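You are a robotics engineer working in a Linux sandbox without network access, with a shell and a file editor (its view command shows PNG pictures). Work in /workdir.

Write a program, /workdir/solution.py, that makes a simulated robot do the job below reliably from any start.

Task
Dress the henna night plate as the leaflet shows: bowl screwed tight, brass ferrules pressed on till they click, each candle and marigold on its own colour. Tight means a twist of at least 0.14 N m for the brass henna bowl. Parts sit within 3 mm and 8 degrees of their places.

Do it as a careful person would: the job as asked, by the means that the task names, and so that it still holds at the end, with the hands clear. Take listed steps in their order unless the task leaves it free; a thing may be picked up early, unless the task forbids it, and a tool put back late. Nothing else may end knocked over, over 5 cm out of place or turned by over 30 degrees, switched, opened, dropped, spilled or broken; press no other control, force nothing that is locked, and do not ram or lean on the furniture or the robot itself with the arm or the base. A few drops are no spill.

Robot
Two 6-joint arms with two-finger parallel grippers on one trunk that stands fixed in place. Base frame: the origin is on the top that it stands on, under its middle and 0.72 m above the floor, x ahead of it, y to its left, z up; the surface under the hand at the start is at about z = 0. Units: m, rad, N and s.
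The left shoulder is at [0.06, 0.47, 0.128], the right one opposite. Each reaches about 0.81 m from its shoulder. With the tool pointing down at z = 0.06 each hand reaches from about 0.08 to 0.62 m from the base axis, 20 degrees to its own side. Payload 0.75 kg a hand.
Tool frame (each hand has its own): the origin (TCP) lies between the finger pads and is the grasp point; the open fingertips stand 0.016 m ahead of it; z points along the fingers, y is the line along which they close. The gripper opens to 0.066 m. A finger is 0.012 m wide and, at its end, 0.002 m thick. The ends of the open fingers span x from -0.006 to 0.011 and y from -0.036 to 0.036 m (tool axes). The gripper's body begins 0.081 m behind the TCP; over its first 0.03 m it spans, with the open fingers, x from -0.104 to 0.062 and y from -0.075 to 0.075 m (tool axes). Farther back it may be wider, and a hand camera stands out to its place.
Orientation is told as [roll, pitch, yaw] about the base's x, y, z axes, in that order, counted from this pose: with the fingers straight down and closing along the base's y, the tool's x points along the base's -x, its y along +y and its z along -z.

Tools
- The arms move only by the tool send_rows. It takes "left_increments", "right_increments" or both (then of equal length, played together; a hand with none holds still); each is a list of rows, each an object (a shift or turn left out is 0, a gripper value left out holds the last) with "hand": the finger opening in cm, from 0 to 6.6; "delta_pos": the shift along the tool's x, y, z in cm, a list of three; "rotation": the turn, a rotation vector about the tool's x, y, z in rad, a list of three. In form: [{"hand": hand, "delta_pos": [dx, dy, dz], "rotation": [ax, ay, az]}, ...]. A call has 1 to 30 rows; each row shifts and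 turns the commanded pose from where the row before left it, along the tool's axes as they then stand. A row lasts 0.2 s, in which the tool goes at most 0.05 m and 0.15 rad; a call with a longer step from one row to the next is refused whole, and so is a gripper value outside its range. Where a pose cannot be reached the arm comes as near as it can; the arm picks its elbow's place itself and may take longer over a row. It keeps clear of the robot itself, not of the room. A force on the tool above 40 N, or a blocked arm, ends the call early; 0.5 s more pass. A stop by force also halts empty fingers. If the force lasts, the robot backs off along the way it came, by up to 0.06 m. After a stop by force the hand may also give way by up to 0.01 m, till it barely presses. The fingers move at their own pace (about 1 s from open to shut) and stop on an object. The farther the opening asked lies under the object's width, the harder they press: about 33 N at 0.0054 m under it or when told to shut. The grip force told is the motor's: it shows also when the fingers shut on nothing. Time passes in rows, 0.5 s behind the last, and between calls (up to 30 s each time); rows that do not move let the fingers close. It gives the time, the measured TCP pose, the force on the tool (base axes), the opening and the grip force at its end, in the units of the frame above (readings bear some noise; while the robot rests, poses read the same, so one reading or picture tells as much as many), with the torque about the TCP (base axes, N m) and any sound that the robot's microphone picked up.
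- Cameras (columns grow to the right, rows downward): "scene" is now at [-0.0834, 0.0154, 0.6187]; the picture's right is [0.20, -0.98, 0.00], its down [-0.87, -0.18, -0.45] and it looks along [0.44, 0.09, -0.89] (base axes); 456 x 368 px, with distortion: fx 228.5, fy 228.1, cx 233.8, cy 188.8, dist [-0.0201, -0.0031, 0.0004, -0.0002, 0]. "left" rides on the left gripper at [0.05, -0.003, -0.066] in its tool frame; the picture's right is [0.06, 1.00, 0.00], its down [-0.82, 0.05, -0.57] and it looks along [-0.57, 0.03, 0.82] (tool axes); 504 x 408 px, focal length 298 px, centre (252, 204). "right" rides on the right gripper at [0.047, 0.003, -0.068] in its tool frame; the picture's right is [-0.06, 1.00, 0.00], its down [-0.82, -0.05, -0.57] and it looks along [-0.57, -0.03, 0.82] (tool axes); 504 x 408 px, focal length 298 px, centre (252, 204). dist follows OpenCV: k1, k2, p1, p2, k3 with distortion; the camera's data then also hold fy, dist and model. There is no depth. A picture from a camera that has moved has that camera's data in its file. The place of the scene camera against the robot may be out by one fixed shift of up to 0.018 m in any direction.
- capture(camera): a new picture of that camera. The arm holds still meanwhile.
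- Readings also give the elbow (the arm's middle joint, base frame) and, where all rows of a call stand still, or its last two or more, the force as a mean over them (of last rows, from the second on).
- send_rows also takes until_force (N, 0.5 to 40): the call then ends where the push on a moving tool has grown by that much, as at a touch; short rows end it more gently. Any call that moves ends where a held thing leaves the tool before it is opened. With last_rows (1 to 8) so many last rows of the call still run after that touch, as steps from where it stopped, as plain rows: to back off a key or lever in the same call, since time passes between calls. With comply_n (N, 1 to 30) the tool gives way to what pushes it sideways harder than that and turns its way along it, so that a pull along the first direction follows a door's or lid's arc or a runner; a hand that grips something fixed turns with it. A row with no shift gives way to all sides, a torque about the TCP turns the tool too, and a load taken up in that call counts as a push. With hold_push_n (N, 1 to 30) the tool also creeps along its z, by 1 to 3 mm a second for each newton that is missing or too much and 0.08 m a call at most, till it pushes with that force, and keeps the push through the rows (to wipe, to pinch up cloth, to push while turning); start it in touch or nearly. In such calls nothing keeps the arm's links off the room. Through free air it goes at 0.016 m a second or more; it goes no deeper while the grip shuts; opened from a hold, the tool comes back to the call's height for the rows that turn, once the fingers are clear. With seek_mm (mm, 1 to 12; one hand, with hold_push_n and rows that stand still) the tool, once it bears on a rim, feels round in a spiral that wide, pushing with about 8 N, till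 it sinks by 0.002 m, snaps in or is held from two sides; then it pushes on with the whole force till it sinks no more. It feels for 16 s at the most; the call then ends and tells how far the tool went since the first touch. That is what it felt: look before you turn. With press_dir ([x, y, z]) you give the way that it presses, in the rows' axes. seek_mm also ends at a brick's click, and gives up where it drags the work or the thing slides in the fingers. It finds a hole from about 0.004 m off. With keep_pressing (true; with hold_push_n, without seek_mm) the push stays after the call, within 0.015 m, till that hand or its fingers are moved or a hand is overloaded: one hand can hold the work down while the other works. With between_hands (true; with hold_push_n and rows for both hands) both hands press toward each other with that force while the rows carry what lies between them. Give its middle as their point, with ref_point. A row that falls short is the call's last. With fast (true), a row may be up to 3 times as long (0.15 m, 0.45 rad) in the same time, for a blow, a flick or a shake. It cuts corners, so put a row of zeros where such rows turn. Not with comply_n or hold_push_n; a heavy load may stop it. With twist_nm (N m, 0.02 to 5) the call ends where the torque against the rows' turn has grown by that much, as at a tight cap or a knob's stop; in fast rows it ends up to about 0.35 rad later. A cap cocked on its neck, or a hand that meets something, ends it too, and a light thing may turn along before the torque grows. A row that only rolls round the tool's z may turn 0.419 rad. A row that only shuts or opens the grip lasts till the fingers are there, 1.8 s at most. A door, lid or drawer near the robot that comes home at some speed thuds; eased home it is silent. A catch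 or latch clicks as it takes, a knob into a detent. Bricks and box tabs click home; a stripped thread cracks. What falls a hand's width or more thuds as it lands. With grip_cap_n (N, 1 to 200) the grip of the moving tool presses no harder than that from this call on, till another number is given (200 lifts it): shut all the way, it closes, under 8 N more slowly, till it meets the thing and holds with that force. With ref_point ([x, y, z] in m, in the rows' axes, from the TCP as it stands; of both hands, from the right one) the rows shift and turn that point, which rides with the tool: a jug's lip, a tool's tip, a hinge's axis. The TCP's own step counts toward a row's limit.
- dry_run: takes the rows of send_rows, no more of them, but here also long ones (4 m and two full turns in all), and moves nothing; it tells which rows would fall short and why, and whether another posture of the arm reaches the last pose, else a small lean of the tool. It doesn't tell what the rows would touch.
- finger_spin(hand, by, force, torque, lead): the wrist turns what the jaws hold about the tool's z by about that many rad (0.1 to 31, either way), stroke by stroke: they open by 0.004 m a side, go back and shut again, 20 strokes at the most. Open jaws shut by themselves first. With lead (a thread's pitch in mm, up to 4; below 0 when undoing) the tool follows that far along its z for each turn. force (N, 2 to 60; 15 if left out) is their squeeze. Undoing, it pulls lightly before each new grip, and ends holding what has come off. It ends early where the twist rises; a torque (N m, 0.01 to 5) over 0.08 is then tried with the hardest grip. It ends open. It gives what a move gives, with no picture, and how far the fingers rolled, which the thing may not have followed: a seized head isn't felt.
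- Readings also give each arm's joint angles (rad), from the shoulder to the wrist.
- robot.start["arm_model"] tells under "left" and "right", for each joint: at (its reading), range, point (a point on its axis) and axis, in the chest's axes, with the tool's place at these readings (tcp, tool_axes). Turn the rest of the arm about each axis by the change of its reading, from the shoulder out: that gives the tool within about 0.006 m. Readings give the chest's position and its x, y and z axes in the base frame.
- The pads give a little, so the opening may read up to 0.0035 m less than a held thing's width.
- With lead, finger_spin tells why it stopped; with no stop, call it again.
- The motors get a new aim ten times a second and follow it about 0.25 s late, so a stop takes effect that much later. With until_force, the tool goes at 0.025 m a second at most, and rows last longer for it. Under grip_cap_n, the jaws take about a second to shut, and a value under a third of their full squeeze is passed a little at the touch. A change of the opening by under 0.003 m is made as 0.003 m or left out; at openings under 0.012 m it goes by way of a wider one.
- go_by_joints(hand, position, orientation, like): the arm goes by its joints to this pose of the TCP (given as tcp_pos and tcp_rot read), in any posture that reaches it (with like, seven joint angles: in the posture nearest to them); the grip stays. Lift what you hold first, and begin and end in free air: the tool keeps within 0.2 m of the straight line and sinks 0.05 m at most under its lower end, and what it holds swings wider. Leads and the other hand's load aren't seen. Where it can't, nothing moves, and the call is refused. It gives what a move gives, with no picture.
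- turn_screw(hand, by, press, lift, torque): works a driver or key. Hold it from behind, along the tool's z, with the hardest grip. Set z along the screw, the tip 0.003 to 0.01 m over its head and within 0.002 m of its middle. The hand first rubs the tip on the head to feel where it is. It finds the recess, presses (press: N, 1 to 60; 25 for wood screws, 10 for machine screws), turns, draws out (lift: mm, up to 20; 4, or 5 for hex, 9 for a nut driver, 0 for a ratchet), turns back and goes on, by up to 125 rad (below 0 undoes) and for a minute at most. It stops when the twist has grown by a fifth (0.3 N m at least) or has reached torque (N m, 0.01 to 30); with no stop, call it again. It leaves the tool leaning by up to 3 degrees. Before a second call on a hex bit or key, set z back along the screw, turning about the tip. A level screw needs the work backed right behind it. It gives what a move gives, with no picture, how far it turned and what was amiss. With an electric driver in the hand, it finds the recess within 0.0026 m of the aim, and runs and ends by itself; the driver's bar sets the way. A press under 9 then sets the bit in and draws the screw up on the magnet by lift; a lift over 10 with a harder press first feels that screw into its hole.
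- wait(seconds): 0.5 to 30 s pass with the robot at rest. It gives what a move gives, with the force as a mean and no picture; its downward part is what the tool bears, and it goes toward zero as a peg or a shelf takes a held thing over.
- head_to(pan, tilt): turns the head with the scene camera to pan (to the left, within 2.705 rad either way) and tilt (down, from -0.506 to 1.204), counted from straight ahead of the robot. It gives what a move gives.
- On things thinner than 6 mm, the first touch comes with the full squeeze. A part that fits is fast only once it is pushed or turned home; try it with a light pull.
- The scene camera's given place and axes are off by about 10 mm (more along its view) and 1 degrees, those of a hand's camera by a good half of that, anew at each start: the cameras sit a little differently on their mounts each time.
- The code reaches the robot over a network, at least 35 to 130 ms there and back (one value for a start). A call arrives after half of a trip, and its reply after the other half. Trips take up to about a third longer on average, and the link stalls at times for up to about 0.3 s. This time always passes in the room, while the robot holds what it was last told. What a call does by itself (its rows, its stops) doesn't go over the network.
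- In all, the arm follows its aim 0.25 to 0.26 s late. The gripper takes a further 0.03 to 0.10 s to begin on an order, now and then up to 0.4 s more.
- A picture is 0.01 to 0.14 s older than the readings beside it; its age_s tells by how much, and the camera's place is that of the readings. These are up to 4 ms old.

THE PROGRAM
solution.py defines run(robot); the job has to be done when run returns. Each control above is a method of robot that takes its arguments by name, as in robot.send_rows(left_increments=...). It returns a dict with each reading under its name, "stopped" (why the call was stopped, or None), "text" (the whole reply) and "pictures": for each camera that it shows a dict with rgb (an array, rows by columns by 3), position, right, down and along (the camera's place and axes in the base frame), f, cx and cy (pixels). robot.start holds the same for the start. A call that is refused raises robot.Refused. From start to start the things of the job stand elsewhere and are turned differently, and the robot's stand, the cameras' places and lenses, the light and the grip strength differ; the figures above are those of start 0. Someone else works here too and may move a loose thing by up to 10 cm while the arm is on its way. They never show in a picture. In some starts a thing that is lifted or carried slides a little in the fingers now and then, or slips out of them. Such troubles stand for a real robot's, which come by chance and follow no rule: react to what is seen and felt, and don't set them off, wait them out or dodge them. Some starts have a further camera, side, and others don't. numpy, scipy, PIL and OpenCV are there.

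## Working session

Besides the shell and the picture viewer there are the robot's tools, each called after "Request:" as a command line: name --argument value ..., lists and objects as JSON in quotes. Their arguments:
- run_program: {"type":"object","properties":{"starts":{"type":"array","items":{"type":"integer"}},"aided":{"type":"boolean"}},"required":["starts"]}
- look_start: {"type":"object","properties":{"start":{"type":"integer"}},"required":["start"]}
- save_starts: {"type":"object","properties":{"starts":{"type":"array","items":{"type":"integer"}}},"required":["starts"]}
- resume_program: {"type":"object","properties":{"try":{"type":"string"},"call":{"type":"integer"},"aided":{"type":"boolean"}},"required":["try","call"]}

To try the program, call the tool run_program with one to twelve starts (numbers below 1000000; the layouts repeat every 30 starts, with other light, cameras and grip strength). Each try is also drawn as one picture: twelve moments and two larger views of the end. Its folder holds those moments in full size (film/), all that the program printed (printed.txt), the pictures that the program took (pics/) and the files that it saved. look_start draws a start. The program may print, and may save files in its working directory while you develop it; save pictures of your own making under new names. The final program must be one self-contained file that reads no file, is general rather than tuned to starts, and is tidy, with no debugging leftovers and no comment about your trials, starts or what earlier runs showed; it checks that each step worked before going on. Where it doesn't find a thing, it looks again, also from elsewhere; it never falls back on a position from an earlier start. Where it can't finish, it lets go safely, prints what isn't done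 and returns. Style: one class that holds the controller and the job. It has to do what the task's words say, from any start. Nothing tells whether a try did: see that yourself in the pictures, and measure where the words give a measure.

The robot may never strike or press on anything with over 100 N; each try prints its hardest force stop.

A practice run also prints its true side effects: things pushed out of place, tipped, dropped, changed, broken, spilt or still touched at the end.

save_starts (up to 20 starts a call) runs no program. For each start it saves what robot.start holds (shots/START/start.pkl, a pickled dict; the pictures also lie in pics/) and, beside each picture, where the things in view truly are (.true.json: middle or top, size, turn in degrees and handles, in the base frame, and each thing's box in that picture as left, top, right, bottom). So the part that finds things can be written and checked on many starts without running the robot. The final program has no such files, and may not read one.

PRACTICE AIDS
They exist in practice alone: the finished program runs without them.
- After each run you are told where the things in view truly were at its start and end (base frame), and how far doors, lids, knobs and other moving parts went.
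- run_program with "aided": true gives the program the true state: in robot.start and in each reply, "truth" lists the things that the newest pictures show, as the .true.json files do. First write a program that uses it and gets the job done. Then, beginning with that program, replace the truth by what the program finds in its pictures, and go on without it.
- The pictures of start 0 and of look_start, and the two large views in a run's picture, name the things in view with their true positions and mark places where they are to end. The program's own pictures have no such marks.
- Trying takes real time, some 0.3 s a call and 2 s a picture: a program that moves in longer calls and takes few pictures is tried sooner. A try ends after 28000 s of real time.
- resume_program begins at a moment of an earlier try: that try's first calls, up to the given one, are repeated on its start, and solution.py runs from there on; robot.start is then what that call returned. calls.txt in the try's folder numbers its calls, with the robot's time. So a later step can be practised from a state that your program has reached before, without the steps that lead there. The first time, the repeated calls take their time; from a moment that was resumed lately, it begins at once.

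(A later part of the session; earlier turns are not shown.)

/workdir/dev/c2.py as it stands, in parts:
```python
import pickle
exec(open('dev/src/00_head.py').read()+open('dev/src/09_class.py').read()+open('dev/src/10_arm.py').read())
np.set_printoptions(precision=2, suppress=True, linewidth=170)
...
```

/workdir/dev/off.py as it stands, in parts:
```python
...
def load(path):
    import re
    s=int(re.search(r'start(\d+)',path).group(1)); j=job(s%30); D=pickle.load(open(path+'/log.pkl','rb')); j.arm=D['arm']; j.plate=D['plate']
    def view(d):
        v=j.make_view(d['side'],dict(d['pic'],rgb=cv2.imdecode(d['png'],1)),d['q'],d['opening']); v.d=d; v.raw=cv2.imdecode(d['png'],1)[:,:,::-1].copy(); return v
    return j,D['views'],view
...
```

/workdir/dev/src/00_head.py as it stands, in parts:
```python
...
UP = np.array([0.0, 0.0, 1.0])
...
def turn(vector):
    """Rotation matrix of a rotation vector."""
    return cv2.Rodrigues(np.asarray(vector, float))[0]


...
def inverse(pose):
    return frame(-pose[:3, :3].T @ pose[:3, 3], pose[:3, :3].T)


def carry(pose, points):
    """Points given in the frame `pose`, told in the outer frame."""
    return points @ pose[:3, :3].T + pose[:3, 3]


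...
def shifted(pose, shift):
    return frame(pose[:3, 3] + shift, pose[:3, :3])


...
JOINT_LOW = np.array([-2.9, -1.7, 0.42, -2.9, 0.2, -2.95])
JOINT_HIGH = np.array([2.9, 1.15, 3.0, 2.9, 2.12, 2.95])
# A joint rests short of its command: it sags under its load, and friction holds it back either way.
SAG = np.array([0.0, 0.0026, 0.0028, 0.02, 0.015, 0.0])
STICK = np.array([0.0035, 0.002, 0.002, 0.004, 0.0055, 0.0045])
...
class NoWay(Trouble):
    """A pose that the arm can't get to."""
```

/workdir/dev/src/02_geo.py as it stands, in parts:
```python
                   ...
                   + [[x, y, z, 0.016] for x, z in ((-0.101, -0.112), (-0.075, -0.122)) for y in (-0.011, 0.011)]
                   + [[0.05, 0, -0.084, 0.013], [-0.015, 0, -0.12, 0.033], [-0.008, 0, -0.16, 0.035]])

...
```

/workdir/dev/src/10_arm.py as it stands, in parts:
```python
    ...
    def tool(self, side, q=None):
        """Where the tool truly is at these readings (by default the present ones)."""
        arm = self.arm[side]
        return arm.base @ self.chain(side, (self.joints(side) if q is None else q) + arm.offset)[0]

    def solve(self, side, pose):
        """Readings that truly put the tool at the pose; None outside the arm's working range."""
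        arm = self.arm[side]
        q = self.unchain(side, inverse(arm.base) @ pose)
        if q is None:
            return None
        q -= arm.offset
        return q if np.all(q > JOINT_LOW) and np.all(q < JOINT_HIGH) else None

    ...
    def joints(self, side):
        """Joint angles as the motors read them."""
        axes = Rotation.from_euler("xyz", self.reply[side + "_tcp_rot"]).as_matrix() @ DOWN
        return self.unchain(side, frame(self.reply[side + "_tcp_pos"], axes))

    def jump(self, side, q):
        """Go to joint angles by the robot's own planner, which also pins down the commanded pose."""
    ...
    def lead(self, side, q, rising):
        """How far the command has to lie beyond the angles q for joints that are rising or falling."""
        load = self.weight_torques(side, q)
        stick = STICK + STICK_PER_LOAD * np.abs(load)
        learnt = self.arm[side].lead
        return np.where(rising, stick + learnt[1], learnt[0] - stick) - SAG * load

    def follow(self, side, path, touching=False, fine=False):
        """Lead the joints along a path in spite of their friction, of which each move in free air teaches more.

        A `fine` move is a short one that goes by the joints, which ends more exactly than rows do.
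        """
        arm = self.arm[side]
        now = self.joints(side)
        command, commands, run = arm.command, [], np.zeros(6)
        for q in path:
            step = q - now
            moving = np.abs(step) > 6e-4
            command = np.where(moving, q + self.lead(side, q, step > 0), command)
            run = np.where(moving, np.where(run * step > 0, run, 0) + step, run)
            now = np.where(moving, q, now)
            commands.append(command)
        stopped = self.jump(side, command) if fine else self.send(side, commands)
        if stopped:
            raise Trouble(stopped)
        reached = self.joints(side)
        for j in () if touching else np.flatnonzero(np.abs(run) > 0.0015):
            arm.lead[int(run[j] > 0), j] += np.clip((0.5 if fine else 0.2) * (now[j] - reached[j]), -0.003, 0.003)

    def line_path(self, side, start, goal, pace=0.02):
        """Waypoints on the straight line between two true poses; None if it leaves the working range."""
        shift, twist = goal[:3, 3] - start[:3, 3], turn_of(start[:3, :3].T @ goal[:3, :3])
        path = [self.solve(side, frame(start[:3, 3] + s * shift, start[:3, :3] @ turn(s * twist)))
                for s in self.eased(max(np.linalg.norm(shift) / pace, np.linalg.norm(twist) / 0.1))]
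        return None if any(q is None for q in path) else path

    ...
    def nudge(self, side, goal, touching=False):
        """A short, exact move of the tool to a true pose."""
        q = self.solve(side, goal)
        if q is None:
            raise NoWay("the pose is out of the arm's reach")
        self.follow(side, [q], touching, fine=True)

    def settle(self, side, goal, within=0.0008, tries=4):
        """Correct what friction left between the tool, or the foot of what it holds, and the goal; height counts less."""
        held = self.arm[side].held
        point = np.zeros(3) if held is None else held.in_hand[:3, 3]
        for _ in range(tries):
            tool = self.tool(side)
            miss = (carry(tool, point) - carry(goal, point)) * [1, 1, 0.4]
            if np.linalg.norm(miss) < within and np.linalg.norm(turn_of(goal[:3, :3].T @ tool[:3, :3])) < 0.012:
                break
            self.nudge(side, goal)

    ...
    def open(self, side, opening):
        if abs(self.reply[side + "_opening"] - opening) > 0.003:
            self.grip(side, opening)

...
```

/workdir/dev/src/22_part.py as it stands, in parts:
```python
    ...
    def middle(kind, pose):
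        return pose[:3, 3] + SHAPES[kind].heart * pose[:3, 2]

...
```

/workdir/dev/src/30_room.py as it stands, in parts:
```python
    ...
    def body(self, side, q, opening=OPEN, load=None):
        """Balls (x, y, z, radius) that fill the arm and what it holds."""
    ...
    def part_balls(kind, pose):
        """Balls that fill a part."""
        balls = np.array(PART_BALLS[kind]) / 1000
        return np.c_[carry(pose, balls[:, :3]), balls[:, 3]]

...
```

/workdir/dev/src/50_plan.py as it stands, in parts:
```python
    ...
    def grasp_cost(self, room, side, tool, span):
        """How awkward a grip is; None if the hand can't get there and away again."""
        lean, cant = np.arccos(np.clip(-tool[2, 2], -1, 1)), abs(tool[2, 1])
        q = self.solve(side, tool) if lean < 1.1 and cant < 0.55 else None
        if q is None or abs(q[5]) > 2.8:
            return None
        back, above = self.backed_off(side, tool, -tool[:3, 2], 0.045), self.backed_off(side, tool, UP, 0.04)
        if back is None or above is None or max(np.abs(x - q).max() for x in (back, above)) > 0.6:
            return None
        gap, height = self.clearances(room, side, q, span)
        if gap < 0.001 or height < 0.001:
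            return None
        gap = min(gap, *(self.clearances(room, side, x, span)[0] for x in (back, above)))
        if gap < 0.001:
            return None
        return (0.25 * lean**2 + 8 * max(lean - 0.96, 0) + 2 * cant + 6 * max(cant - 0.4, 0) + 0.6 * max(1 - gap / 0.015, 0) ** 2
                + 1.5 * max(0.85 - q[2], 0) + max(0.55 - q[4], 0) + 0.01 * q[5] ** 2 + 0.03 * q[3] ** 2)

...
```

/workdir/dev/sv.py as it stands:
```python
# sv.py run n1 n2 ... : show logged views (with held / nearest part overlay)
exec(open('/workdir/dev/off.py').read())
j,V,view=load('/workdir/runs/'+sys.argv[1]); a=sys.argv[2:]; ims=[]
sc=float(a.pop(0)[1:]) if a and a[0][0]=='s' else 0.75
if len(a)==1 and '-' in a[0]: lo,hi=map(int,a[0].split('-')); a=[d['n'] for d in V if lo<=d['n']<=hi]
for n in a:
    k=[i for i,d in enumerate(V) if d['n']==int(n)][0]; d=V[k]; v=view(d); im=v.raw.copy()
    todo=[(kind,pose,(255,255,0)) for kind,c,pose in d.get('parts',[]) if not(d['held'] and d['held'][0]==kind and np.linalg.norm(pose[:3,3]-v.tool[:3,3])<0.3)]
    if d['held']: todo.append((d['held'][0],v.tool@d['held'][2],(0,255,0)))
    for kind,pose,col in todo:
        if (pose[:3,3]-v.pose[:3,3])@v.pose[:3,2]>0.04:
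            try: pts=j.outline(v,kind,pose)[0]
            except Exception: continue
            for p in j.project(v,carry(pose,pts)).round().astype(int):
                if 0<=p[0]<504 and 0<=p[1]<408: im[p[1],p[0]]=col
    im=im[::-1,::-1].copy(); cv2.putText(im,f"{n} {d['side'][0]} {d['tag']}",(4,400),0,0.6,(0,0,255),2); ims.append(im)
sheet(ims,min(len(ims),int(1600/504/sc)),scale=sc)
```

```bash
cd /workdir && cat > dev/x.py <<'E'
exec(open('/workdir/dev/off.py').read())
for path,a in (('032_start20',243),('029_start6',201),('029_start5',224),('030_start11',363),('030_start10',472),('032_start18',174),('029_start9',176)):
    j,V,view=load('runs/'+path); M=pickle.load(open('runs/'+path+'/log.pkl','rb'))['moves']
    print(path)
    for m in [m for m in M if a-2<m['n']<=a+3]:
        print(' ',m['n'],m['side'][0],m['fine'],'step',(1000*(m['goal']-m['q0'])).round(),'err',(1000*(m['q1']-m['goal'])).round(),'cmd-goal',(1000*(m['c1']-m['goal'])).round(),m['F'])
E
python3 dev/x.py; sed -n 243,247p runs/032_start20/calls.txt | cut -c1-250
```

```text
032_start20
  242 l False step [1118. 1192. -893.  -27. -632. -232.] err [  8.   4.  -0. -51. -40.  56.] cmd-goal [ 12.   7. -30. -17.  -9. -14.] [-3.6, 10.5, 0.2]
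  244 l False step [-11.  97. -39.  56. -24. -60.] err [ -3.   5. -11. -36. -39.  58.] cmd-goal [  1.   5. -30.   1.  -6. -17.] [-2.8, 9.6, 0.4]
  245 l True step [  3.  -5.  11.  36.  39. -58.] err [  8.   4.  -5.  -3.   9. -11.] cmd-goal [ 10. -35.  -7.   4.  14. -20.] [3.6, -14.0, -3.1]
  246 l True step [-8. -4.  5.  3. -9. 11.] err [ 4.  3. -5.  5.  9. -6.] cmd-goal [  2. -37.  -5.   6.  -3.  -2.] [2.4, -10.0, -2.8]
029_start6
  200 l False step [ 1161.  1321. -1151.   -54.  -490.  -182.] err [  4.  -7.  15. -38. -55.  49.] cmd-goal [  8.  -1. -27.  -6.  -8.  -3.] [-2.1, 12.1, 0.1]
  202 l False step [ -6. 115. -73.  39.   2. -50.] err [  2.  -2.   1. -41. -39.  55.] cmd-goal [  1.   0. -29.  -0.   9.  -6.] [-2.7, 15.4, 0.4]
  203 l True step [ -2.   2.  -1.  41.  39. -55.] err [  2.   9. -14.  -4.   9.  -4.] cmd-goal [  0.   1. -30.   3.  13.  -9.] [-3.3, 12.9, 0.1]
  204 l True step [-2. -9. 14.  4. -9.  4.] err [ 2.  7. -7.  3.  8. -1.] cmd-goal [ -1. -35.  -4.   4.  -5.  -2.] [3.2, -18.1, -1.7]
029_start5
  223 l False step [1105. 1012. -594.  -12. -742. -250.] err [  0. -15.  19. -35. -51.  56.] cmd-goal [  4.  -4. -20.  -2. -12.  -1.] [-2.1, 8.8, 1.0]
  225 l False step [ -1. 115. -40.  38. -32. -58.] err [  1. -10.   7. -37. -49.  58.] cmd-goal [  2.  -2. -22.   4.  -9.  -4.] [-2.3, 9.5, 0.1]
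  226 l True step [ -1.  10.  -7.  37.  49. -58.] err [  1.   8. -10.   7.  -0.  -5.] cmd-goal [  1.   0. -23.   7.   3.  -7.] [-2.6, 9.4, -0.3]
  227 l True step [-1. -8. 10. -7.  0.  5.] err [ 1.  3. -1.  7.  5. -5.] cmd-goal [  1. -32.  -3.   1.   3.   1.] [3.5, -11.7, -2.5]
030_start11
  362 l False step [1171.  904. -457.  -32. -789. -119.] err [ -1.  13. -17.  -1.   2.  -8.] cmd-goal [  5.  -5. -17.  -2.  -8.  -4.] [-2.6, 9.4, -0.5]
  364 l False step [ -4.  89.  -0.   3. -92.   5.] err [ -9.   6. -11.  -1.   3.   1.] cmd-goal [ -4.  -8. -13.   2.  -9.   1.] [-0.9, 9.0, 0.5]
  365 l True step [ 9. -6. 11.  1. -3. -1.] err [ 2. -0. -1.  2. -4. -4.] cmd-goal [  5. -38.  -0.   2.  -9.  -3.] [2.2, -11.5, -3.2]
  366 l True step [-2.  0.  1. -2.  4.  4.] err [ 2. -2.  1.  2. -5. -4.] cmd-goal [ -2. -38.   0.  -2.  -3.   1.] [1.9, -11.7, -3.7]
030_start10
  471 r False step [1335. 1244. -938. -252. -971.  173.] err [  8. -16.  23.  15. -17.   6.] cmd-goal [  5. -10. -18.  -6. -12.   7.] [0.2, -12.5, 0.5]
  473 r False step [ -22.  194. -250.   16.   62.  -47.] err [  8.  -7.  12.  17. -14.   1.] cmd-goal [ -1.  -8. -22.  -1.  -7.  -3.] [0.3, -16.5, 0.2]
  474 r True step [ -8.   7. -12. -17.  14.  -1.] err [ -2.   6. -19.  -3.   5.  -8.] cmd-goal [ -3.  -6. -24.  -9.  -4.  -3.] [0.5, -16.7, 1.1]
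  475 r True step [ 2. -6. 19.  3. -5.  8.] err [ 2.  2. -1. -7. -3.  3.] cmd-goal [  3. -44.   1.  -4.  -9.   6.] [0.7, 19.3, -3.9]
032_start18
  173 l False step [  -9.  448. -549. -101.  621. 2291.] err [  6.   3.  -3.   2. -49.  22.] cmd-goal [-3. -3. -5.  5.  5. -5.] [1.2, -1.5, 3.2]
  175 l False step [ 45.  44.  75.  26. -77. -45.] err [-39. -32. -38.  34. -34.  46.] cmd-goal [-1. -4. -4.  4.  8. -8.] [8.8, -2.8, 38.5]
  176 l True step [ 39.  32.  38. -34.  34. -46.] err [ 3.  2. -0.  6. -1. -8.] cmd-goal [  2.  -1.  -1.   4.   7. -11.] [-1.4, -1.7, 1.9]
  177 l True step [-3. -2.  0. -6.  1.  8.] err [-1. -0. -1. -1.  4. -3.] cmd-goal [ -5. -31.  -1.   1.   7.  -3.] [0.8, -7.4, -4.2]
029_start9
  175 r False step [  918.   402.  -310. -1080.   303.  1340.] err [ 2.  1. -9.  2.  1. -1.] cmd-goal [ 3. -4. -1. -7. -1.  5.] [1.3, 1.6, 2.1]
  177 r False step [ -57.   31.  112.  -57. -137.   31.] err [  8. -15. -12.  -7.   6.  36.] cmd-goal [-4. -4.  1. -8. -1.  5.] [2.6, 2.5, 13.6]
  178 r True step [ -8.  15.  12.   7.  -6. -36.] err [  6. -16. -10. -10.   2.  36.] cmd-goal [-6. -1.  3. -3. -2. -4.] [0.3, 3.6, 18.6]
  179 r True step [ -6.  16.  10.  10.  -2. -36.] err [  6. -16.  -9. -12.   0.  39.] cmd-goal [-9.  2.  6. -0. -3. -7.] [-1.2, 0.6, 20.9]
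243 485.7 s capture
244 487.5 s send_rows
245 488.4 s go_by_joints
246 489.2 s go_by_joints
247 490.1 s send_rows
```

```bash
cd /workdir && grep -A9 "^#17[0-6] " runs/029_start9/dbg.txt | cut -c1-190 | head -12; python3 dev/sv.py 029_start9 s0.75 170-186
```

```text
#173 t314 inspect ferrule brass [ 0.3497 -0.3583  0.0133] -> [ 0.3497 -0.3585  0.013 ] [-0.076   0.9971 -0.0067] q 0.49 ([0.352, -0.36, 0.013], 94.0, 91)
#173 t314 openness [0.6 0.6] 1.2
#173 t314 plan ferrule brass ('right', np.int64(50), False) 2.2 (array([ 0.1  , -0.212,  0.   ]), array([0., 0., 1.]))
#176 t324 standing ferrule [ 0.1 -0.  -0.1] [-0.0882  0.996  -0.0133] q 0.71 col 0.68 low -0.0011
#179 t328 at r [ 354.1 -347.6   23. ] roll -0.62 F [-1.2, 0.6, 20.9] M [1.56, -0.63, 0.19] op 0.0422 0.0 
#180 t329 shut r [ 354.1 -348.1   23. ] roll -0.62 F [0.2, 1.7, 20.0] M [1.62, -0.74, 0.18] op 0.0252 32.9 
#182 t331 held ferrule [ 1.4  0.1 14.5] [-0.772  0.012 -0.635] q 0.65 op 0.0252
#184 t337 held ferrule [ 1.3  0.1 14.5] [-0.772  0.013 -0.635] q 0.72 op 0.0252
#185 t339 near r foot [  99.3 -215.1    3. ] roll -2.71 F [0.2, 0.7, 2.2] M [-0.08, 0.16, -0.03] op 0.0252 33.0 
#186 t340 down r foot [  98.9 -214.6    0. ] roll -2.72 F [4.1, -1.7, 13.1] M [-0.22, 0.22, 0.2] op 0.0252 33.0 
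#193 t351 inspect ferrule brass [ 0.0992 -0.2146  0.017 ] -> [ 0.0999 -0.2145  0.0174] [ 0.0031 -0.0022  1.    ] q 0.50 ([0.103, -0.213, 0.017], 38.0, 0)
#193 t351 openness [0.6 0.6] 2.2
```

View /workdir/dev/a.png

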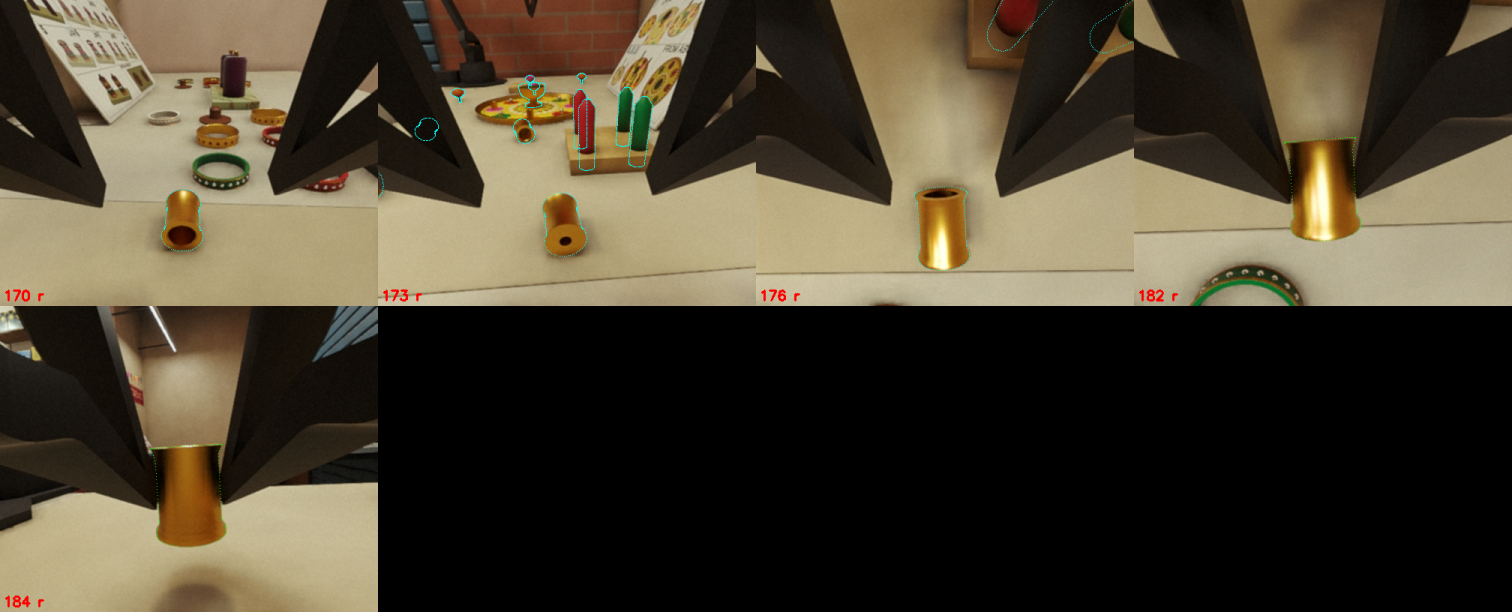

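```bash
cd /workdir && ls runs/029_start9/*.pkl | head -30 | tr '\n' ' '; cat > dev/x.py <<'E'
exec(open('/workdir/dev/off.py').read())
path='029_start9'
M=pickle.load(open('runs/'+path+'/log.pkl','rb'))['moves']; j,V,view=load('runs/'+path); d=[d for d in V if d['n']==176][0]
for m in [m for m in M if 176<m['n']<=179]:
  for q in (m['q1'],m['goal']):
    T=j.tool('right',q); B=j.body('right',q,0.042)
    for k,c,p in d['parts']:
        if k=='candle':
            b=j.part_balls(k,p); G=np.linalg.norm(B[:,None,:3]-b[:,:3],axis=2)-B[:,None,3]-b[:,3]; i=G.min(1).argmin()
            if G.min()<0.02: print(m['n'],c,p[:3,3],'top in tool',carry(inverse(T),carry(p,0.078*UP)),'gap %.4f'%G.min(),carry(inverse(T),B[i,:3]),B[i,3],'up in tool',T[2,:3])
E
python3 dev/x.py; ls runs/029_start9/film | head -20
```

```text
runs/029_start9/ck167.pkl runs/029_start9/ck238.pkl runs/029_start9/ck324.pkl runs/029_start9/ck394.pkl runs/029_start9/ck470.pkl runs/029_start9/ck499.pkl runs/029_start9/ck532.pkl runs/029_start9/ck565.pkl runs/029_start9/ck597.pkl runs/029_start9/ck630.pkl runs/029_start9/ck724.pkl runs/029_start9/ck77.pkl runs/029_start9/ck798.pkl runs/029_start9/ck831.pkl runs/029_start9/ck860.pkl runs/029_start9/log.pkl 177 green [ 0.4411 -0.2519 -0.0009] top in tool [-0.0344 -0.097  -0.0939] gap 0.0176 [-0.008 -0.063 -0.087] 0.017 up in tool [ 0.6457 -0.0452 -0.7623]
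177 red [ 0.3807 -0.1936 -0.0011] top in tool [-0.0815 -0.0409 -0.1368] gap 0.0029 [-0.101 -0.011 -0.112] 0.016 up in tool [ 0.6457 -0.0452 -0.7623]
177 red [ 0.3815 -0.2537 -0.0007] top in tool [-0.0355 -0.0372 -0.0986] gap 0.0045 [-0.008 -0.032 -0.087] 0.017 up in tool [ 0.6457 -0.0452 -0.7623]
177 green [ 0.4411 -0.2519 -0.0009] top in tool [-0.0285 -0.1005 -0.1049] gap 0.0199 [-0.008 -0.063 -0.087] 0.017 up in tool [ 0.6529  0.0001 -0.7575]
177 red [ 0.3807 -0.1936 -0.0011] top in tool [-0.0776 -0.0454 -0.1469] gap 0.0095 [-0.101 -0.011 -0.112] 0.016 up in tool [ 0.6529  0.0001 -0.7575]
177 red [ 0.3815 -0.2537 -0.0007] top in tool [-0.0321 -0.0407 -0.1082] gap 0.0041 [-0.015 -0.    -0.12 ] 0.033 up in tool [ 0.6529  0.0001 -0.7575]
178 green [ 0.4411 -0.2519 -0.0009] top in tool [-0.0348 -0.0967 -0.0943] gap 0.0177 [-0.008 -0.063 -0.087] 0.017 up in tool [ 0.6456 -0.0467 -0.7622]
178 red [ 0.3807 -0.1936 -0.0011] top in tool [-0.0819 -0.0407 -0.1373] gap 0.0028 [-0.101 -0.011 -0.112] 0.016 up in tool [ 0.6456 -0.0467 -0.7622]
178 red [ 0.3815 -0.2537 -0.0007] top in tool [-0.0359 -0.037  -0.0991] gap 0.0050 [-0.008 -0.032 -0.087] 0.017 up in tool [ 0.6456 -0.0467 -0.7622]
178 green [ 0.4411 -0.2519 -0.0009] top in tool [-0.0285 -0.1005 -0.1049] gap 0.0199 [-0.008 -0.063 -0.087] 0.017 up in tool [ 0.6529  0.0001 -0.7575]
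178 red [ 0.3807 -0.1936 -0.0011] top in tool [-0.0776 -0.0454 -0.1469] gap 0.0095 [-0.101 -0.011 -0.112] 0.016 up in tool [ 0.6529  0.0001 -0.7575]
178 red [ 0.3815 -0.2537 -0.0007] top in tool [-0.0321 -0.0407 -0.1082] gap 0.0041 [-0.015  0.    -0.12 ] 0.033 up in tool [ 0.6529  0.0001 -0.7575]
179 green [ 0.4411 -0.2519 -0.0009] top in tool [-0.0351 -0.0965 -0.0945] gap 0.0177 [-0.008 -0.063 -0.087] 0.017 up in tool [ 0.6455 -0.0498 -0.7621]
179 red [ 0.3807 -0.1936 -0.0011] top in tool [-0.0821 -0.0405 -0.1376] gap 0.0024 [-0.101 -0.011 -0.112] 0.016 up in tool [ 0.6455 -0.0498 -0.7621]
179 red [ 0.3815 -0.2537 -0.0007] top in tool [-0.0361 -0.0367 -0.0994] gap 0.0052 [-0.008 -0.032 -0.087] 0.017 up in tool [ 0.6455 -0.0498 -0.7621]
179 green [ 0.4411 -0.2519 -0.0009] top in tool [-0.0285 -0.1005 -0.1049] gap 0.0199 [-0.008 -0.063 -0.087] 0.017 up in tool [ 0.6529  0.0001 -0.7575]
179 red [ 0.3807 -0.1936 -0.0011] top in tool [-0.0776 -0.0454 -0.1469] gap 0.0095 [-0.101 -0.011 -0.112] 0.016 up in tool [ 0.6529  0.0001 -0.7575]
179 red [ 0.3815 -0.2537 -0.0007] top in tool [-0.0321 -0.0407 -0.1082] gap 0.0041 [-0.015  0.    -0.12 ] 0.033 up in tool [ 0.6529  0.0001 -0.7575]
00_0s.png
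01_43s.png
02_98s.png
03_144s.png
04_208s.png
05_303s.png
06_484s.png
07_663s.png
08_817s.png
09_954s.png
10_1174s.png
11_1301s.png
```

```bash
cd /workdir && python3 - <<'E'
p='dev/src/02_geo.py'; s=open(p).read()
s=s.replace('''                   + [[0.05, 0, -0.084, 0.013], [-0.015''','''                   + [[x, y, z, 0.018] for x in (-0.018, 0.01) for y in (-0.03, 0.03) for z in (-0.106, -0.132)]
                   + [[0.05, 0, -0.084, 0.013], [-0.052, 0, -0.122, 0.02], [-0.015''')
open(p,'w').write(s)
p='dev/src/30_room.py'; s=open(p).read()
s=s.replace('''        held = self.arm[side].held
        load = None if held''','''        self.anchor(side)
        held = self.arm[side].held
        load = None if held''')
open(p,'w').write(s)
p='dev/src/10_arm.py'; s=open(p).read()
s=s.replace('''    def follow(self, side, path''','''    def anchor(self, side):
        """Command the arm to stay where it is. Rows count from the robot's command, which contacts may have shifted."""
        q = self.joints(side)
        with suppress(NoWay):
            self.jump(side, q + (self.lead(side, q, True) + self.lead(side, q, False)) / 2)

    def follow(self, side, path''')
s=s.replace('''    def solve(self, side, pose):
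        """Readings that truly put the tool at the pose; None outside the arm's working range."""''','''    def solve(self, side, pose, leeway=0.0):
        """Readings that truly put the tool at the pose; None outside the arm's working range, widened by `leeway`."""''')
s=s.replace("np.all(q > JOINT_LOW) and np.all(q < JOINT_HIGH)","np.all(q > JOINT_LOW - leeway * SPARE) and np.all(q < JOINT_HIGH + leeway * SPARE)")
s=s.replace("start[:3, :3] @ turn(s * twist)))\n","start[:3, :3] @ turn(s * twist)), 1)\n")
s=s.replace('''        q = self.solve(side, goal)
        if q is None:
            raise NoWay("the pose is out''','''        q = self.solve(side, goal, 1)
        if q is None:
            raise NoWay("the pose is out''')
s=s.replace('''    def solve(self, side, pose, leeway=0.0):
        """Readings that truly put the tool at the pose; None outside the arm's working range, widened by `leeway`."""''','''    def solve(self, side, pose, spare=False):
        """Readings that truly put the tool at the pose; None outside the working range. Corrections may use its `spare`."""''').replace("leeway * SPARE","spare * SPARE").replace("turn(s * twist)), 1)","turn(s * twist)), spare=True)").replace("self.solve(side, goal, 1)","self.solve(side, goal, spare=True)")
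open(p,'w').write(s)
p='dev/src/00_head.py'; s=open(p).read()
s=s.replace('''2.12, 2.95])
''','''2.12, 2.95])
SPARE = np.array([0.1, 0.04, 0.1, 0.1, 0.13, 0.06])
''')
s=s.replace("SPARE = np.array([0.1, 0.04, 0.1, 0.1, 0.13, 0.06])","SPARE = np.array([0.1, 0.04, 0.07, 0.1, 0.07, 0.07])")
open(p,'w').write(s)
p='dev/src/50_plan.py'; s=open(p).read()
s=s.replace("+ max(0.55 - q[4], 0) +","+ 2.5 * max(0.6 - q[4], 0) +")
open(p,'w').write(s)
E
cat runs/029*/dbg.txt runs/030*/dbg.txt runs/032*/dbg.txt | grep " at [lr] " | sed 's/.*F \[\(.*\)\] M \[\(.*\)\] op.*/\1,\2/' | python3 -c "
import sys,numpy as np
A=np.loadtxt(sys.stdin,delimiter=','); print(np.sort(A[:,2])[-8:],np.sort(np.linalg.norm(A[:,3:],axis=1))[-8:])"
(python3 dev/t8.py $(seq 0 14) > /tmp/a.txt & python3 dev/t8.py $(seq 15 29) > /tmp/b.txt; wait); cat /tmp/a.txt /tmp/b.txt
```

```text
[ 4.6  4.6  4.7  5.2  5.9  7.9 20.2 20.9] [0.27856777 0.27892651 0.28301943 0.28390139 0.28861739 0.31064449
 1.69310366 2.38178504]
Still running in the background as job /tmp/bash_jobs.1000/37c7e78a3a83 (pid 8635).
```

```bash
cd /workdir && grep -B4 -A3 " at [lr] .* 20\.2\]" runs/029*/dbg.txt runs/030*/dbg.txt runs/032*/dbg.txt | cut -c1-200; cat /tmp/a.txt /tmp/b.txt
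```

```text
runs/029_start2/dbg.txt-#296 t519 inspect ferrule brass [ 0.1322 -0.2595  0.0128] -> [ 0.1322 -0.2595  0.0136] [-0.0032  1.     -0.0037] q 0.60 ([0.131, -0.26, 0.014], 19.0, 91)
runs/029_start2/dbg.txt-#296 t519 openness [0.47 0.6 ] 1.71
runs/029_start2/dbg.txt-#296 t519 plan ferrule brass ('right', np.int64(50), False) 1.64 (array([ 0.292, -0.196,  0.   ]), array([0., 0., 1.]))
runs/029_start2/dbg.txt-#300 t531 standing ferrule [ 0.4  0.  -0.4] [ 0.0007  0.9999 -0.0102] q 0.79 col 0.67 low -0.0008
runs/029_start2/dbg.txt:#303 t534 at r [ 132.7 -246.6   21.2] roll -0.22 F [-2.9, 2.4, 20.2] M [2.33, -0.42, 0.26] op 0.042 0.0 
runs/029_start2/dbg.txt-#304 t535 shut r [ 133.  -246.5   21.1] roll -0.22 F [-1.4, 4.8, 22.4] M [2.59, -0.46, 0.33] op 0.0252 32.7 
runs/029_start2/dbg.txt-#306 t537 held ferrule [ 5.   0.1 14.1] [-0.787 -0.012 -0.617] q 0.69 op 0.0252
runs/029_start2/dbg.txt-#309 t545 held ferrule [ 5.   0.1 13.9] [-0.786 -0.012 -0.618] q 0.71 op 0.0252
--
runs/030_start10/dbg.txt-#175 t309 inspect ferrule brass [ 0.2741 -0.279   0.0137] -> [ 0.2742 -0.2785  0.0131] [ 0.5357 -0.8444 -0.0011] q 0.53 ([0.277, -0.279, 0.013], -57.0, 91)
runs/030_start10/dbg.txt-#175 t309 openness [0.6 0.6] 1.2
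runs/030_start10/dbg.txt-#175 t309 plan ferrule brass ('right', np.int64(-40), False) 1.61 (array([ 0.116, -0.196,  0.   ]), array([0., 0., 1.]))
runs/030_start10/dbg.txt-#179 t323 standing ferrule [ 0.9 -1.   0.5] [ 0.5358 -0.8443 -0.0093] q 0.64 col 0.60 low -0.0004
runs/030_start10/dbg.txt:#182 t326 at r [ 276.4 -282.7   20.2] roll -2.53 F [0.1, 0.2, -5.1] M [0.08, 0.0, -0.08] op 0.042 0.1 
runs/030_start10/dbg.txt-#183 t328 shut r [ 277.5 -282.7   20.8] roll -2.53 F [2.5, 0.4, -0.9] M [0.09, 0.19, 0.15] op 0.0257 32.9 
runs/030_start10/dbg.txt-#185 t329 held ferrule [3.  0.1 7.7] [ 0.647 -0.002 -0.763] q 0.75 op 0.0257
runs/030_start10/dbg.txt-#188 t337 held ferrule [-1.3  0.1 11.9] [ 0.603 -0.002 -0.798] q 0.45 op 0.0257
--
runs/030_start14/dbg.txt-#314 t558 inspect ferrule brass [ 0.1812 -0.2327  0.0128] -> [ 0.1811 -0.2326  0.0127] [ 1.      0.0073 -0.0043] q 0.52 ([0.188, -0.23, 0.014], -89.0, 91)
runs/030_start14/dbg.txt-#314 t558 openness [0.6 0.6] 1.2
runs/030_start14/dbg.txt-#314 t558 plan ferrule brass ('right', np.int64(-40), False) 1.7 (array([ 0.196, -0.228,  0.   ]), array([0., 0., 1.]))
runs/030_start14/dbg.txt-#318 t573 standing ferrule [ 1.1 -0.4  0.5] [ 0.9999  0.0078 -0.0118] q 0.56 col 0.60 low -0.0007
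runs/030_start14/dbg.txt:#321 t576 at r [ 185.4 -232.6   20.2] roll -2.74 F [-3.8, -1.9, 3.0] M [0.04, 0.01, -0.05] op 0.042 0.1 
runs/030_start14/dbg.txt-#322 t577 shut r [ 185.5 -232.8   20. ] roll -2.74 F [-2.5, -2.4, 2.3] M [0.02, -0.01, -0.04] op 0.0258 33.2 
runs/030_start14/dbg.txt-#324 t578 held ferrule [3.3 0.4 7.2] [ 0.614 -0.012 -0.789] q 0.78 op 0.0258
runs/030_start14/dbg.txt-#327 t586 held ferrule [3.8 0.4 6.8] [ 0.307 -0.013 -0.952] q 0.38 op 0.0258
--
runs/030_start14/dbg.txt-#382 t658 inspect ferrule brass [ 0.2214 -0.1432  0.0125] -> [ 0.2211 -0.1438  0.0132] [-0.9928 -0.1195 -0.0063] q 0.53 ([0.229, -0.141, 0.013], -173.0, 91)
runs/030_start14/dbg.txt-#382 t658 openness [0.6  0.35] 0.95
runs/030_start14/dbg.txt-#382 t658 plan ferrule brass ('right', np.int64(-40), False) 1.85 (array([ 0.164, -0.116,  0.   ]), array([0., 0., 1.]))
runs/030_start14/dbg.txt-#386 t670 standing ferrule [-0.8  0.2 -0.6] [-0.9921 -0.1254 -0.0064] q 0.76 col 0.73 low -0.0013
runs/030_start14/dbg.txt:#389 t674 at r [ 217.5 -143.5   20.2] roll 2.39 F [-0.6, 4.2, -5.0] M [-0.06, -0.09, -0.19] op 0.042 0.1 
runs/030_start14/dbg.txt-#390 t675 shut r [ 217.3 -143.3   19.9] roll 2.39 F [0.0, 6.2, 0.5] M [-0.09, -0.1, -0.15] op 0.0258 33.0 
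runs/030_start14/dbg.txt-#392 t676 held ferrule [3.6 0.2 6.6] [ 0.642 -0.008 -0.767] q 0.68 op 0.0258
runs/030_start14/dbg.txt-#395 t684 held ferrule [4.  0.2 6. ] [ 0.636 -0.007 -0.772] q 0.31 op 0.0258
--
runs/032_start18/dbg.txt-#343 t601 inspect ferrule brass [ 0.2765 -0.1634  0.0132] -> [ 0.2823 -0.1636  0.0131] [ 0.0078  1.     -0.0043] q 0.52 ([0.285, -0.164, 0.014], 1.0, 91)
runs/032_start18/dbg.txt-#343 t601 openness [0.6 0.6] 1.8
runs/032_start18/dbg.txt-#343 t601 plan ferrule brass ('right', np.int64(-40), False) 1.84 (array([ 0.132, -0.1  ,  0.   ]), array([0., 0., 1.]))
runs/032_start18/dbg.txt-#346 t608 standing ferrule [0.1 1.  0.7] [ 0.0092  0.9999 -0.0077] q 0.70 col 0.59 low -0.0001
runs/032_start18/dbg.txt:#349 t611 at r [ 282.4 -160.5   20.2] roll 2.72 F [-3.2, -7.2, 1.8] M [-0.23, -0.04, -0.06] op 0.0419 0.1 
runs/032_start18/dbg.txt-#350 t612 shut r [ 282.  -159.3   20.2] roll 2.72 F [-3.7, -8.5, 1.8] M [-0.09, -0.05, 0.01] op 0.0257 29.9 
runs/032_start18/dbg.txt-#352 t614 held ferrule [3.8 0.1 5.9] [ 0.642  0.004 -0.766] q 0.73 op 0.0257
runs/032_start18/dbg.txt-#355 t622 held ferrule [3.9 0.1 5.7] [ 0.639  0.004 -0.769] q 0.43 op 0.0257
--
runs/032_start19/dbg.txt-#362 t678 inspect ferrule brass [ 0.2248 -0.0784  0.0118] -> [ 0.2252 -0.0787  0.0131] [ 0.3388  0.9408 -0.003 ] q 0.51 ([0.229, -0.077, 0.013], 70.0, 91)
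runs/032_start19/dbg.txt-#362 t678 openness [0.6  0.47] 1.07
runs/032_start19/dbg.txt-#362 t678 plan ferrule brass ('left', np.int64(-40), False) 2.6 (array([ 0.148, -0.004,  0.   ]), array([0., 0., 1.]))
runs/032_start19/dbg.txt-#366 t692 standing ferrule [1.  0.5 0.7] [ 0.3368  0.9415 -0.0101] q 0.71 col 0.63 low -0.0001
runs/032_start19/dbg.txt:#367 t694 at l [227.3 -74.4  20.2] roll -1.86 F [-4.2, 7.4, 3.5] M [0.03, 0.07, -0.21] op 0.0421 0.1 
runs/032_start19/dbg.txt-#368 t695 shut l [227.6 -75.2  20. ] roll -1.86 F [-3.4, 6.1, 1.9] M [-0.07, 0.02, 0.06] op 0.0257 32.7 
runs/032_start19/dbg.txt-#370 t696 held ferrule [2.6 0.  7. ] [ 0.648 -0.005 -0.762] q 0.73 op 0.0257
runs/032_start19/dbg.txt-#373 t704 held ferrule [ 2.7 -0.   6.9] [ 0.649 -0.005 -0.761] q 0.34 op 0.0257
--
runs/032_start22/dbg.txt-#320 t542 inspect ferrule brass [ 0.5138 -0.3095  0.0122] -> [ 0.5137 -0.3094  0.013 ] [-0.3848 -0.9229 -0.0096] q 0.62 ([0.508, -0.314, 0.013], -113.0, 91)
runs/032_start22/dbg.txt-#320 t542 openness [ 0.6  -0.01] 0.59
runs/032_start22/dbg.txt-#320 t542 plan ferrule brass ('right', np.int64(-40), False) 1.86 (array([ 0.1  , -0.116,  0.   ]), array([0., 0., 1.]))
runs/032_start22/dbg.txt-#323 t549 standing ferrule [-0.7 -1.2  0.3] [-0.3891 -0.9211 -0.0088] q 0.76 col 0.68 low -0.0007
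runs/032_start22/dbg.txt:#325 t551 at r [ 511.6 -314.1   20.2] roll -2.14 F [1.9, 0.4, -4.7] M [0.11, 0.02, -0.04] op 0.042 0.0 
runs/032_start22/dbg.txt-#326 t552 shut r [ 513.1 -315.    21.1] roll -2.13 F [1.7, -0.5, 0.2] M [0.15, 0.02, 0.04] op 0.0256 30.9 
runs/032_start22/dbg.txt-#328 t554 held ferrule [3.8 0.1 8. ] [ 0.643 -0.005 -0.765] q 0.83 op 0.0256
runs/032_start22/dbg.txt-#331 t563 held ferrule [3.9 0.1 7.8] [ 0.643 -0.006 -0.765] q 0.44 op 0.0256
0 F:r90e(3.6)_l-40^l20 66s
1  34s
2  58s
3  47s
4  33s
5 F:r110(3.3)_r50^r20 51s
6  36s
7 F:r100(3.4)_r50^r20 47s
8  42s
9  34s
10  34s
11  49s
12  49s
15  32s
16  40s
17 F:r-110(3.3)_r50^r20 M:l-30(2.5)^l30 65s
18  32s
19  45s
20  40s
21 M:l140(2.6)_l50 36s
22 M:l-30(2.4)^r20 58s
23  37s
25  44s
26 F:r90e(4.5)_r50^l20 46s
27  46s
28  45s
```

```bash
cd /workdir && cat > dev/x.py <<'E'
exec(open('/workdir/dev/off.py').read())
path='029_start2'
M=pickle.load(open('runs/'+path+'/log.pkl','rb'))['moves']; j,V,view=load('runs/'+path); d=[d for d in V if d['n']==300][0]
for m in [m for m in M if 300<m['n']<=303][-1:]:
  for q in (m['q1'],m['goal']):
    T=j.tool('right',q); B=j.body('right',q,0.042); print(T,q); k=B[:,2]-B[:,3]; i=np.argsort(k[20:])[:3]+20; print('low',k[i],carry(inverse(T),B[i,:3]),B[i,:3])
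    for k,c,p in d['parts']:
        b=j.part_balls(k,p); G=np.linalg.norm(B[:,None,:3]-b[:,:3],axis=2)-B[:,None,3]-b[:,3]; i=G.min(1).argmin()
        if G.min()<0.04: print(m['n'],k,j.middle(k,p),p[:3,2],'mid in tool',carry(inverse(T),j.middle(k,p)),'gap %.4f'%G.min(),carry(inverse(T),B[i,:3]),B[i,3])
print(j.plate[:3,3]); print([(t['name'],t['centre']) for dd in V if 290<dd['n']<310 for t in dd['truth'] if abs(t['centre'][0]-0.15)<0.1 and abs(t['centre'][1]+0.13)<0.1])
E
python3 dev/x.py;  python3 dev/sv.py 029_start2 s0.75 292-310
```

```text
[[ 0.0013 -1.      0.0075  0.1327]
 [-0.7765 -0.0057 -0.6301 -0.2466]
 [ 0.6301 -0.005  -0.7765  0.0212]
 [ 0.      0.      0.      1.    ]] [ 1.3307  0.3027  2.0809 -0.0438  1.4375 -0.2241]
low [0.0284 0.0286 0.0526] [[-0.101  0.011 -0.112]
 [-0.101 -0.011 -0.112]
 [-0.075  0.011 -0.122]] [[ 0.1207 -0.0976  0.0444]
 [ 0.1427 -0.0975  0.0446]
 [ 0.1207 -0.1115  0.0686]]
303 ferrule [ 0.1322 -0.2595  0.0136] [-0.0032  1.     -0.0037] mid in tool [0.0052 0.0006 0.014 ] gap 0.0057 [0.007  0.0222 0.0125] 0.003
303 ferrule [ 0.1226 -0.1688  0.0129] [-0.5292  0.8484  0.0075] mid in tool [-0.0657  0.0097 -0.0427] gap 0.0281 [-0.014  0.038 -0.047] 0.014
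303 marigold [ 0.1823 -0.0985  0.0173] [0.7    0.7042 0.1187] mid in tool [-0.1173 -0.0505 -0.0899] gap 0.0156 [-0.101 -0.011 -0.112] 0.016
[[-0.0005 -1.     -0.0004  0.1326]
 [-0.7595  0.0007 -0.6506 -0.2526]
 [ 0.6506 -0.     -0.7595  0.0165]
 [ 0.      0.      0.      1.    ]] [ 1.3256  0.3195  2.0914 -0.0435  1.4374 -0.2228]
low [0.0199 0.0199 0.0444] [[-0.101  0.011 -0.112]
 [-0.101 -0.011 -0.112]
 [-0.075  0.011 -0.122]] [[ 0.1217 -0.103   0.0359]
 [ 0.1437 -0.1031  0.0359]
 [ 0.1217 -0.1163  0.0604]]
303 ferrule [ 0.1322 -0.2595  0.0136] [-0.0032  1.     -0.0037] mid in tool [0.0033 0.0004 0.0067] gap 0.0056 [0.007  0.0222 0.0125] 0.003
303 ferrule [ 0.2217 -0.2517  0.0128] [-0.0185  0.9998  0.0009] mid in tool [-0.0032 -0.0892  0.0022] gap 0.0372 [-0.008 -0.031 -0.023] 0.009
303 ferrule [ 0.1226 -0.1688  0.0129] [-0.5292  0.8484  0.0075] mid in tool [-0.0661  0.0101 -0.0518] gap 0.0275 [-0.014  0.038 -0.047] 0.014
303 marigold [ 0.1823 -0.0985  0.0173] [0.7    0.7042 0.1187] mid in tool [-0.1165 -0.0497 -0.1009] gap 0.0116 [-0.101 -0.011 -0.112] 0.016
[0.2206 0.0909 0.0038]
[('plastic marigold', [0.152, -0.108, 0.012]), ('candle ferrule', [0.122, -0.17, 0.013]), ('plastic marigold', [0.152, -0.108, 0.012]), ('candle ferrule', [0.122, -0.17, 0.013]), ('plastic marigold', [0.152, -0.108, 0.012]), ('candle ferrule', [0.122, -0.17, 0.013]), ('plastic marigold', [0.153, -0.108, 0.012]), ('candle ferrule', [0.122, -0.17, 0.013]), ('plastic marigold', [0.153, -0.108, 0.012]), ('candle ferrule', [0.122, -0.17, 0.013])]
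```

View /workdir/dev/a.png

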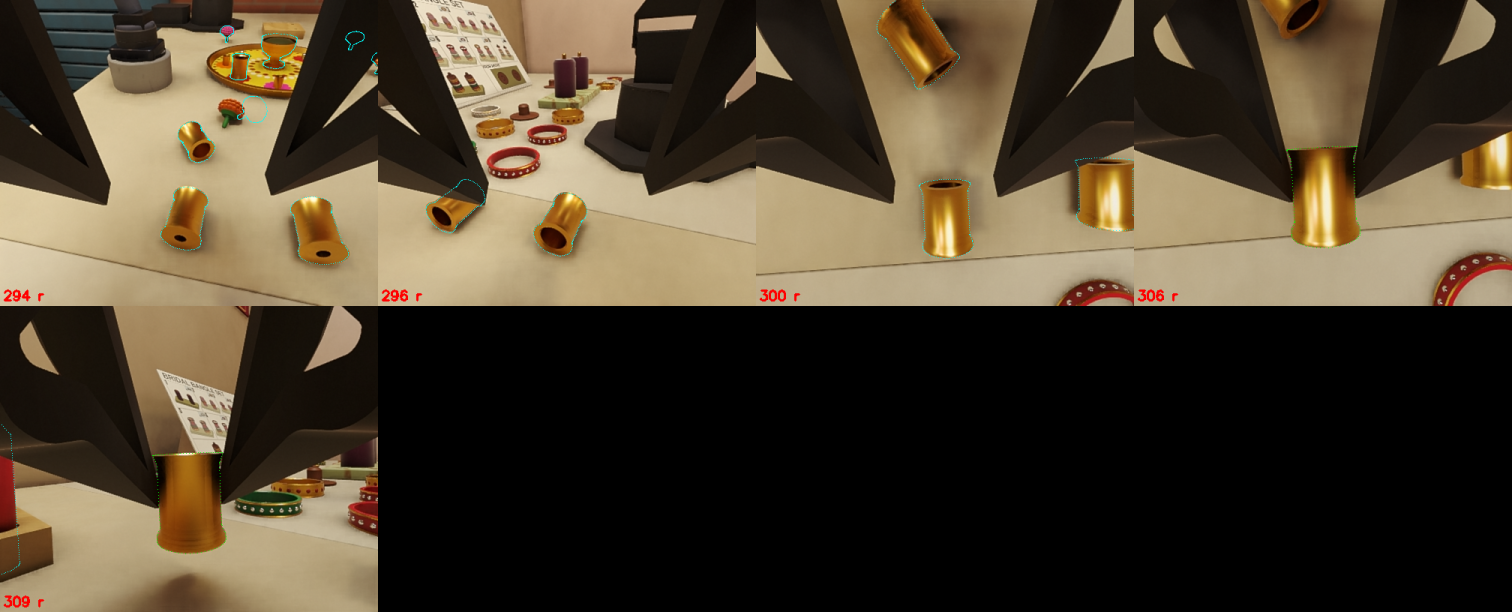

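```bash
cd /workdir && cat /tmp/a.txt /tmp/b.txt | tail -4; for r in runs/029* runs/030* runs/032*; do echo -n "${r#runs/}: "; grep -E " bowl \[|stroke|twists" $r/dbg.txt | sed -E 's/.* bowl \[(.*)\] yaw.*/\1/; s/.*stroke.*roll ([-0-9.]*).*/r\1/; s/.*twists \[(.*)\]/T \1 T/' | awk '{ if ($1 ~ /^r/) printf "%s ",$1; else if ($1=="T") printf "T%d:%s ",NF-2,$(NF-1); else printf "z%s ",$3 }'; echo; done
```

```text
26 F:r90e(4.5)_r50^l20 46s
27  46s
28  45s
29 F:r90e(3.7)_r-40^l20 M:l-30(2.4)^l30 56s
029_start0: zstanding zheld zheld zheld zheld zstanding zstanding z4. r-2.70 zstanding z3.1 r-2.68 zstanding z2.3 r-2.70 zstanding z1.4 r0.00 T4:0.35 
029_start2: zstanding zheld zheld zheld zheld zstanding zstanding z4.1 r-2.69 zstanding z3.2 r-2.68 zstanding z2.3 r-2.70 zstanding z1.4 r-0.07 T5:0.38 
029_start5: zstanding zheld zheld zheld zheld zstanding zstanding z5.4 r-2.69 zstanding z4.4 r-2.70 zstanding z3.7 r-2.69 zstanding z2.7 r-0.07 T4:0.34 
029_start6: zstanding zheld zheld zheld zheld zstanding zstanding z4.9 r-2.70 zstanding z4.2 r-2.69 zstanding z3.5 r-2.70 zstanding z2.6 r-0.02 T4:0.41 
029_start7: zstanding zheld zheld zheld zheld zstanding zstanding z4. r-2.69 zstanding z3.7 r-2.69 zstanding z2.1 r-2.69 zstanding z1.3 r-0.02 T5:0.49 
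029_start9: zstanding zheld zheld zheld zheld zstanding zstanding z5.3 r-2.70 zstanding z4.7 r-2.70 zstanding z2.2 r-2.69 zstanding z1.3 r0.00 T4:0.41 
030_start10: zstanding zheld zheld zheld zheld zstanding zstanding z5.1 r-2.69 zstanding z4.5 r-2.69 zstanding z3.8 r-2.69 zstanding z2.4 r-0.04 T4:0.35 
030_start11: zstanding zheld zheld zheld zheld zstanding zstanding z4. r-2.68 zstanding z4.1 r-2.69 zstanding z3.6 r-2.70 zstanding z2.5 r-0.13 T14:0.28 zstanding z2. r2.67 T4:0.4 
030_start12: zstanding zheld zheld zheld zheld zstanding zstanding z5.1 r-2.70 zstanding z3.7 r-2.71 zstanding z2.1 r-2.69 zstanding z1.3 r0.05 T9:0.35 
030_start13: zstanding zheld zheld zheld zheld zstanding zstanding z3.9 r-2.70 zstanding z2.9 r-2.69 zstanding z1.8 r-2.69 zstanding z1.2 r-0.03 T4:0.39 
030_start14: zstanding zheld zheld zheld zheld zstanding zstanding z4. r-2.70 zstanding z4.1 r-2.69 zstanding z3.5 r-2.69 zstanding z2.9 r-0.03 T3:0.37 
030_start15: zstanding zheld zheld zheld zheld zstanding zstanding z4. r-2.69 zstanding z4.4 r-2.70 zstanding z3.4 r-2.69 zstanding z2.4 r-0.18 T9:0.47 
030_start16: zstanding zheld zheld zheld zheld zstanding zstanding z4.2 r-2.70 zstanding z4. r-2.69 zstanding z3.2 r-2.69 zstanding z2.3 r-0.01 T4:0.38 
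030_start8: zstanding zheld zheld zstanding zheld zheld zheld zheld zstanding zstanding z4.1 r-2.69 zstanding z3.1 r-2.69 zstanding z2.2 r-2.70 zstanding z1.4 r-0.01 T4:0.39 
032_start17: zstanding zheld zheld zheld zheld zstanding zstanding z5.3 r-2.69 zstanding z4. r-2.69 zstanding z2.4 r-2.70 zstanding z1.5 r-0.01 T4:0.47 
032_start18: zstanding zheld zheld zheld zheld zstanding zstanding z5.4 r-2.70 zstanding z4.1 r-2.70 zstanding z3.5 r-2.69 zstanding z2.5 r0.03 T4:0.38 
032_start19: zstanding zheld zheld zheld zheld zstanding zstanding z5.2 r-2.69 zstanding z3.8 r-2.69 zstanding z2.3 r-2.70 zstanding z2. r-0.53 T4:0.44 
032_start20: zstanding zheld zheld zstanding zheld zheld zheld zheld zstanding zstanding z5.7 r-2.69 zstanding z4.7 r-2.69 zstanding z3.5 r-2.69 zstanding z3.1 r-0.02 T5:0.43 
032_start21: zstanding zheld zheld zheld zheld zstanding zstanding z4.2 r-2.69 zstanding z3.2 r-2.69 zstanding z2.3 r-2.69 zstanding z1.5 r-0.04 T4:0.4 
032_start22: zstanding zheld zheld zheld zheld zstanding zstanding z5.1 r-2.69 zstanding z2.8 r-2.70 zstanding z2.2 r-2.68 zstanding z1.1 r-0.02 T4:0.37 
032_start23: zstanding zheld zheld zheld zheld zstanding zstanding z5.1 r-2.69 zstanding z4. r-2.69 zstanding z3.1 r-2.69 zstanding z2.2 r-0.12 T4:0.39 
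032_start24: zstanding zheld zheld zheld zheld zstanding zstanding z5.7 r-2.68 zstanding z3.2 r-2.69 zstanding z2.4 r-2.69 zstanding z1.4 r0.07 T10:0.42 
```

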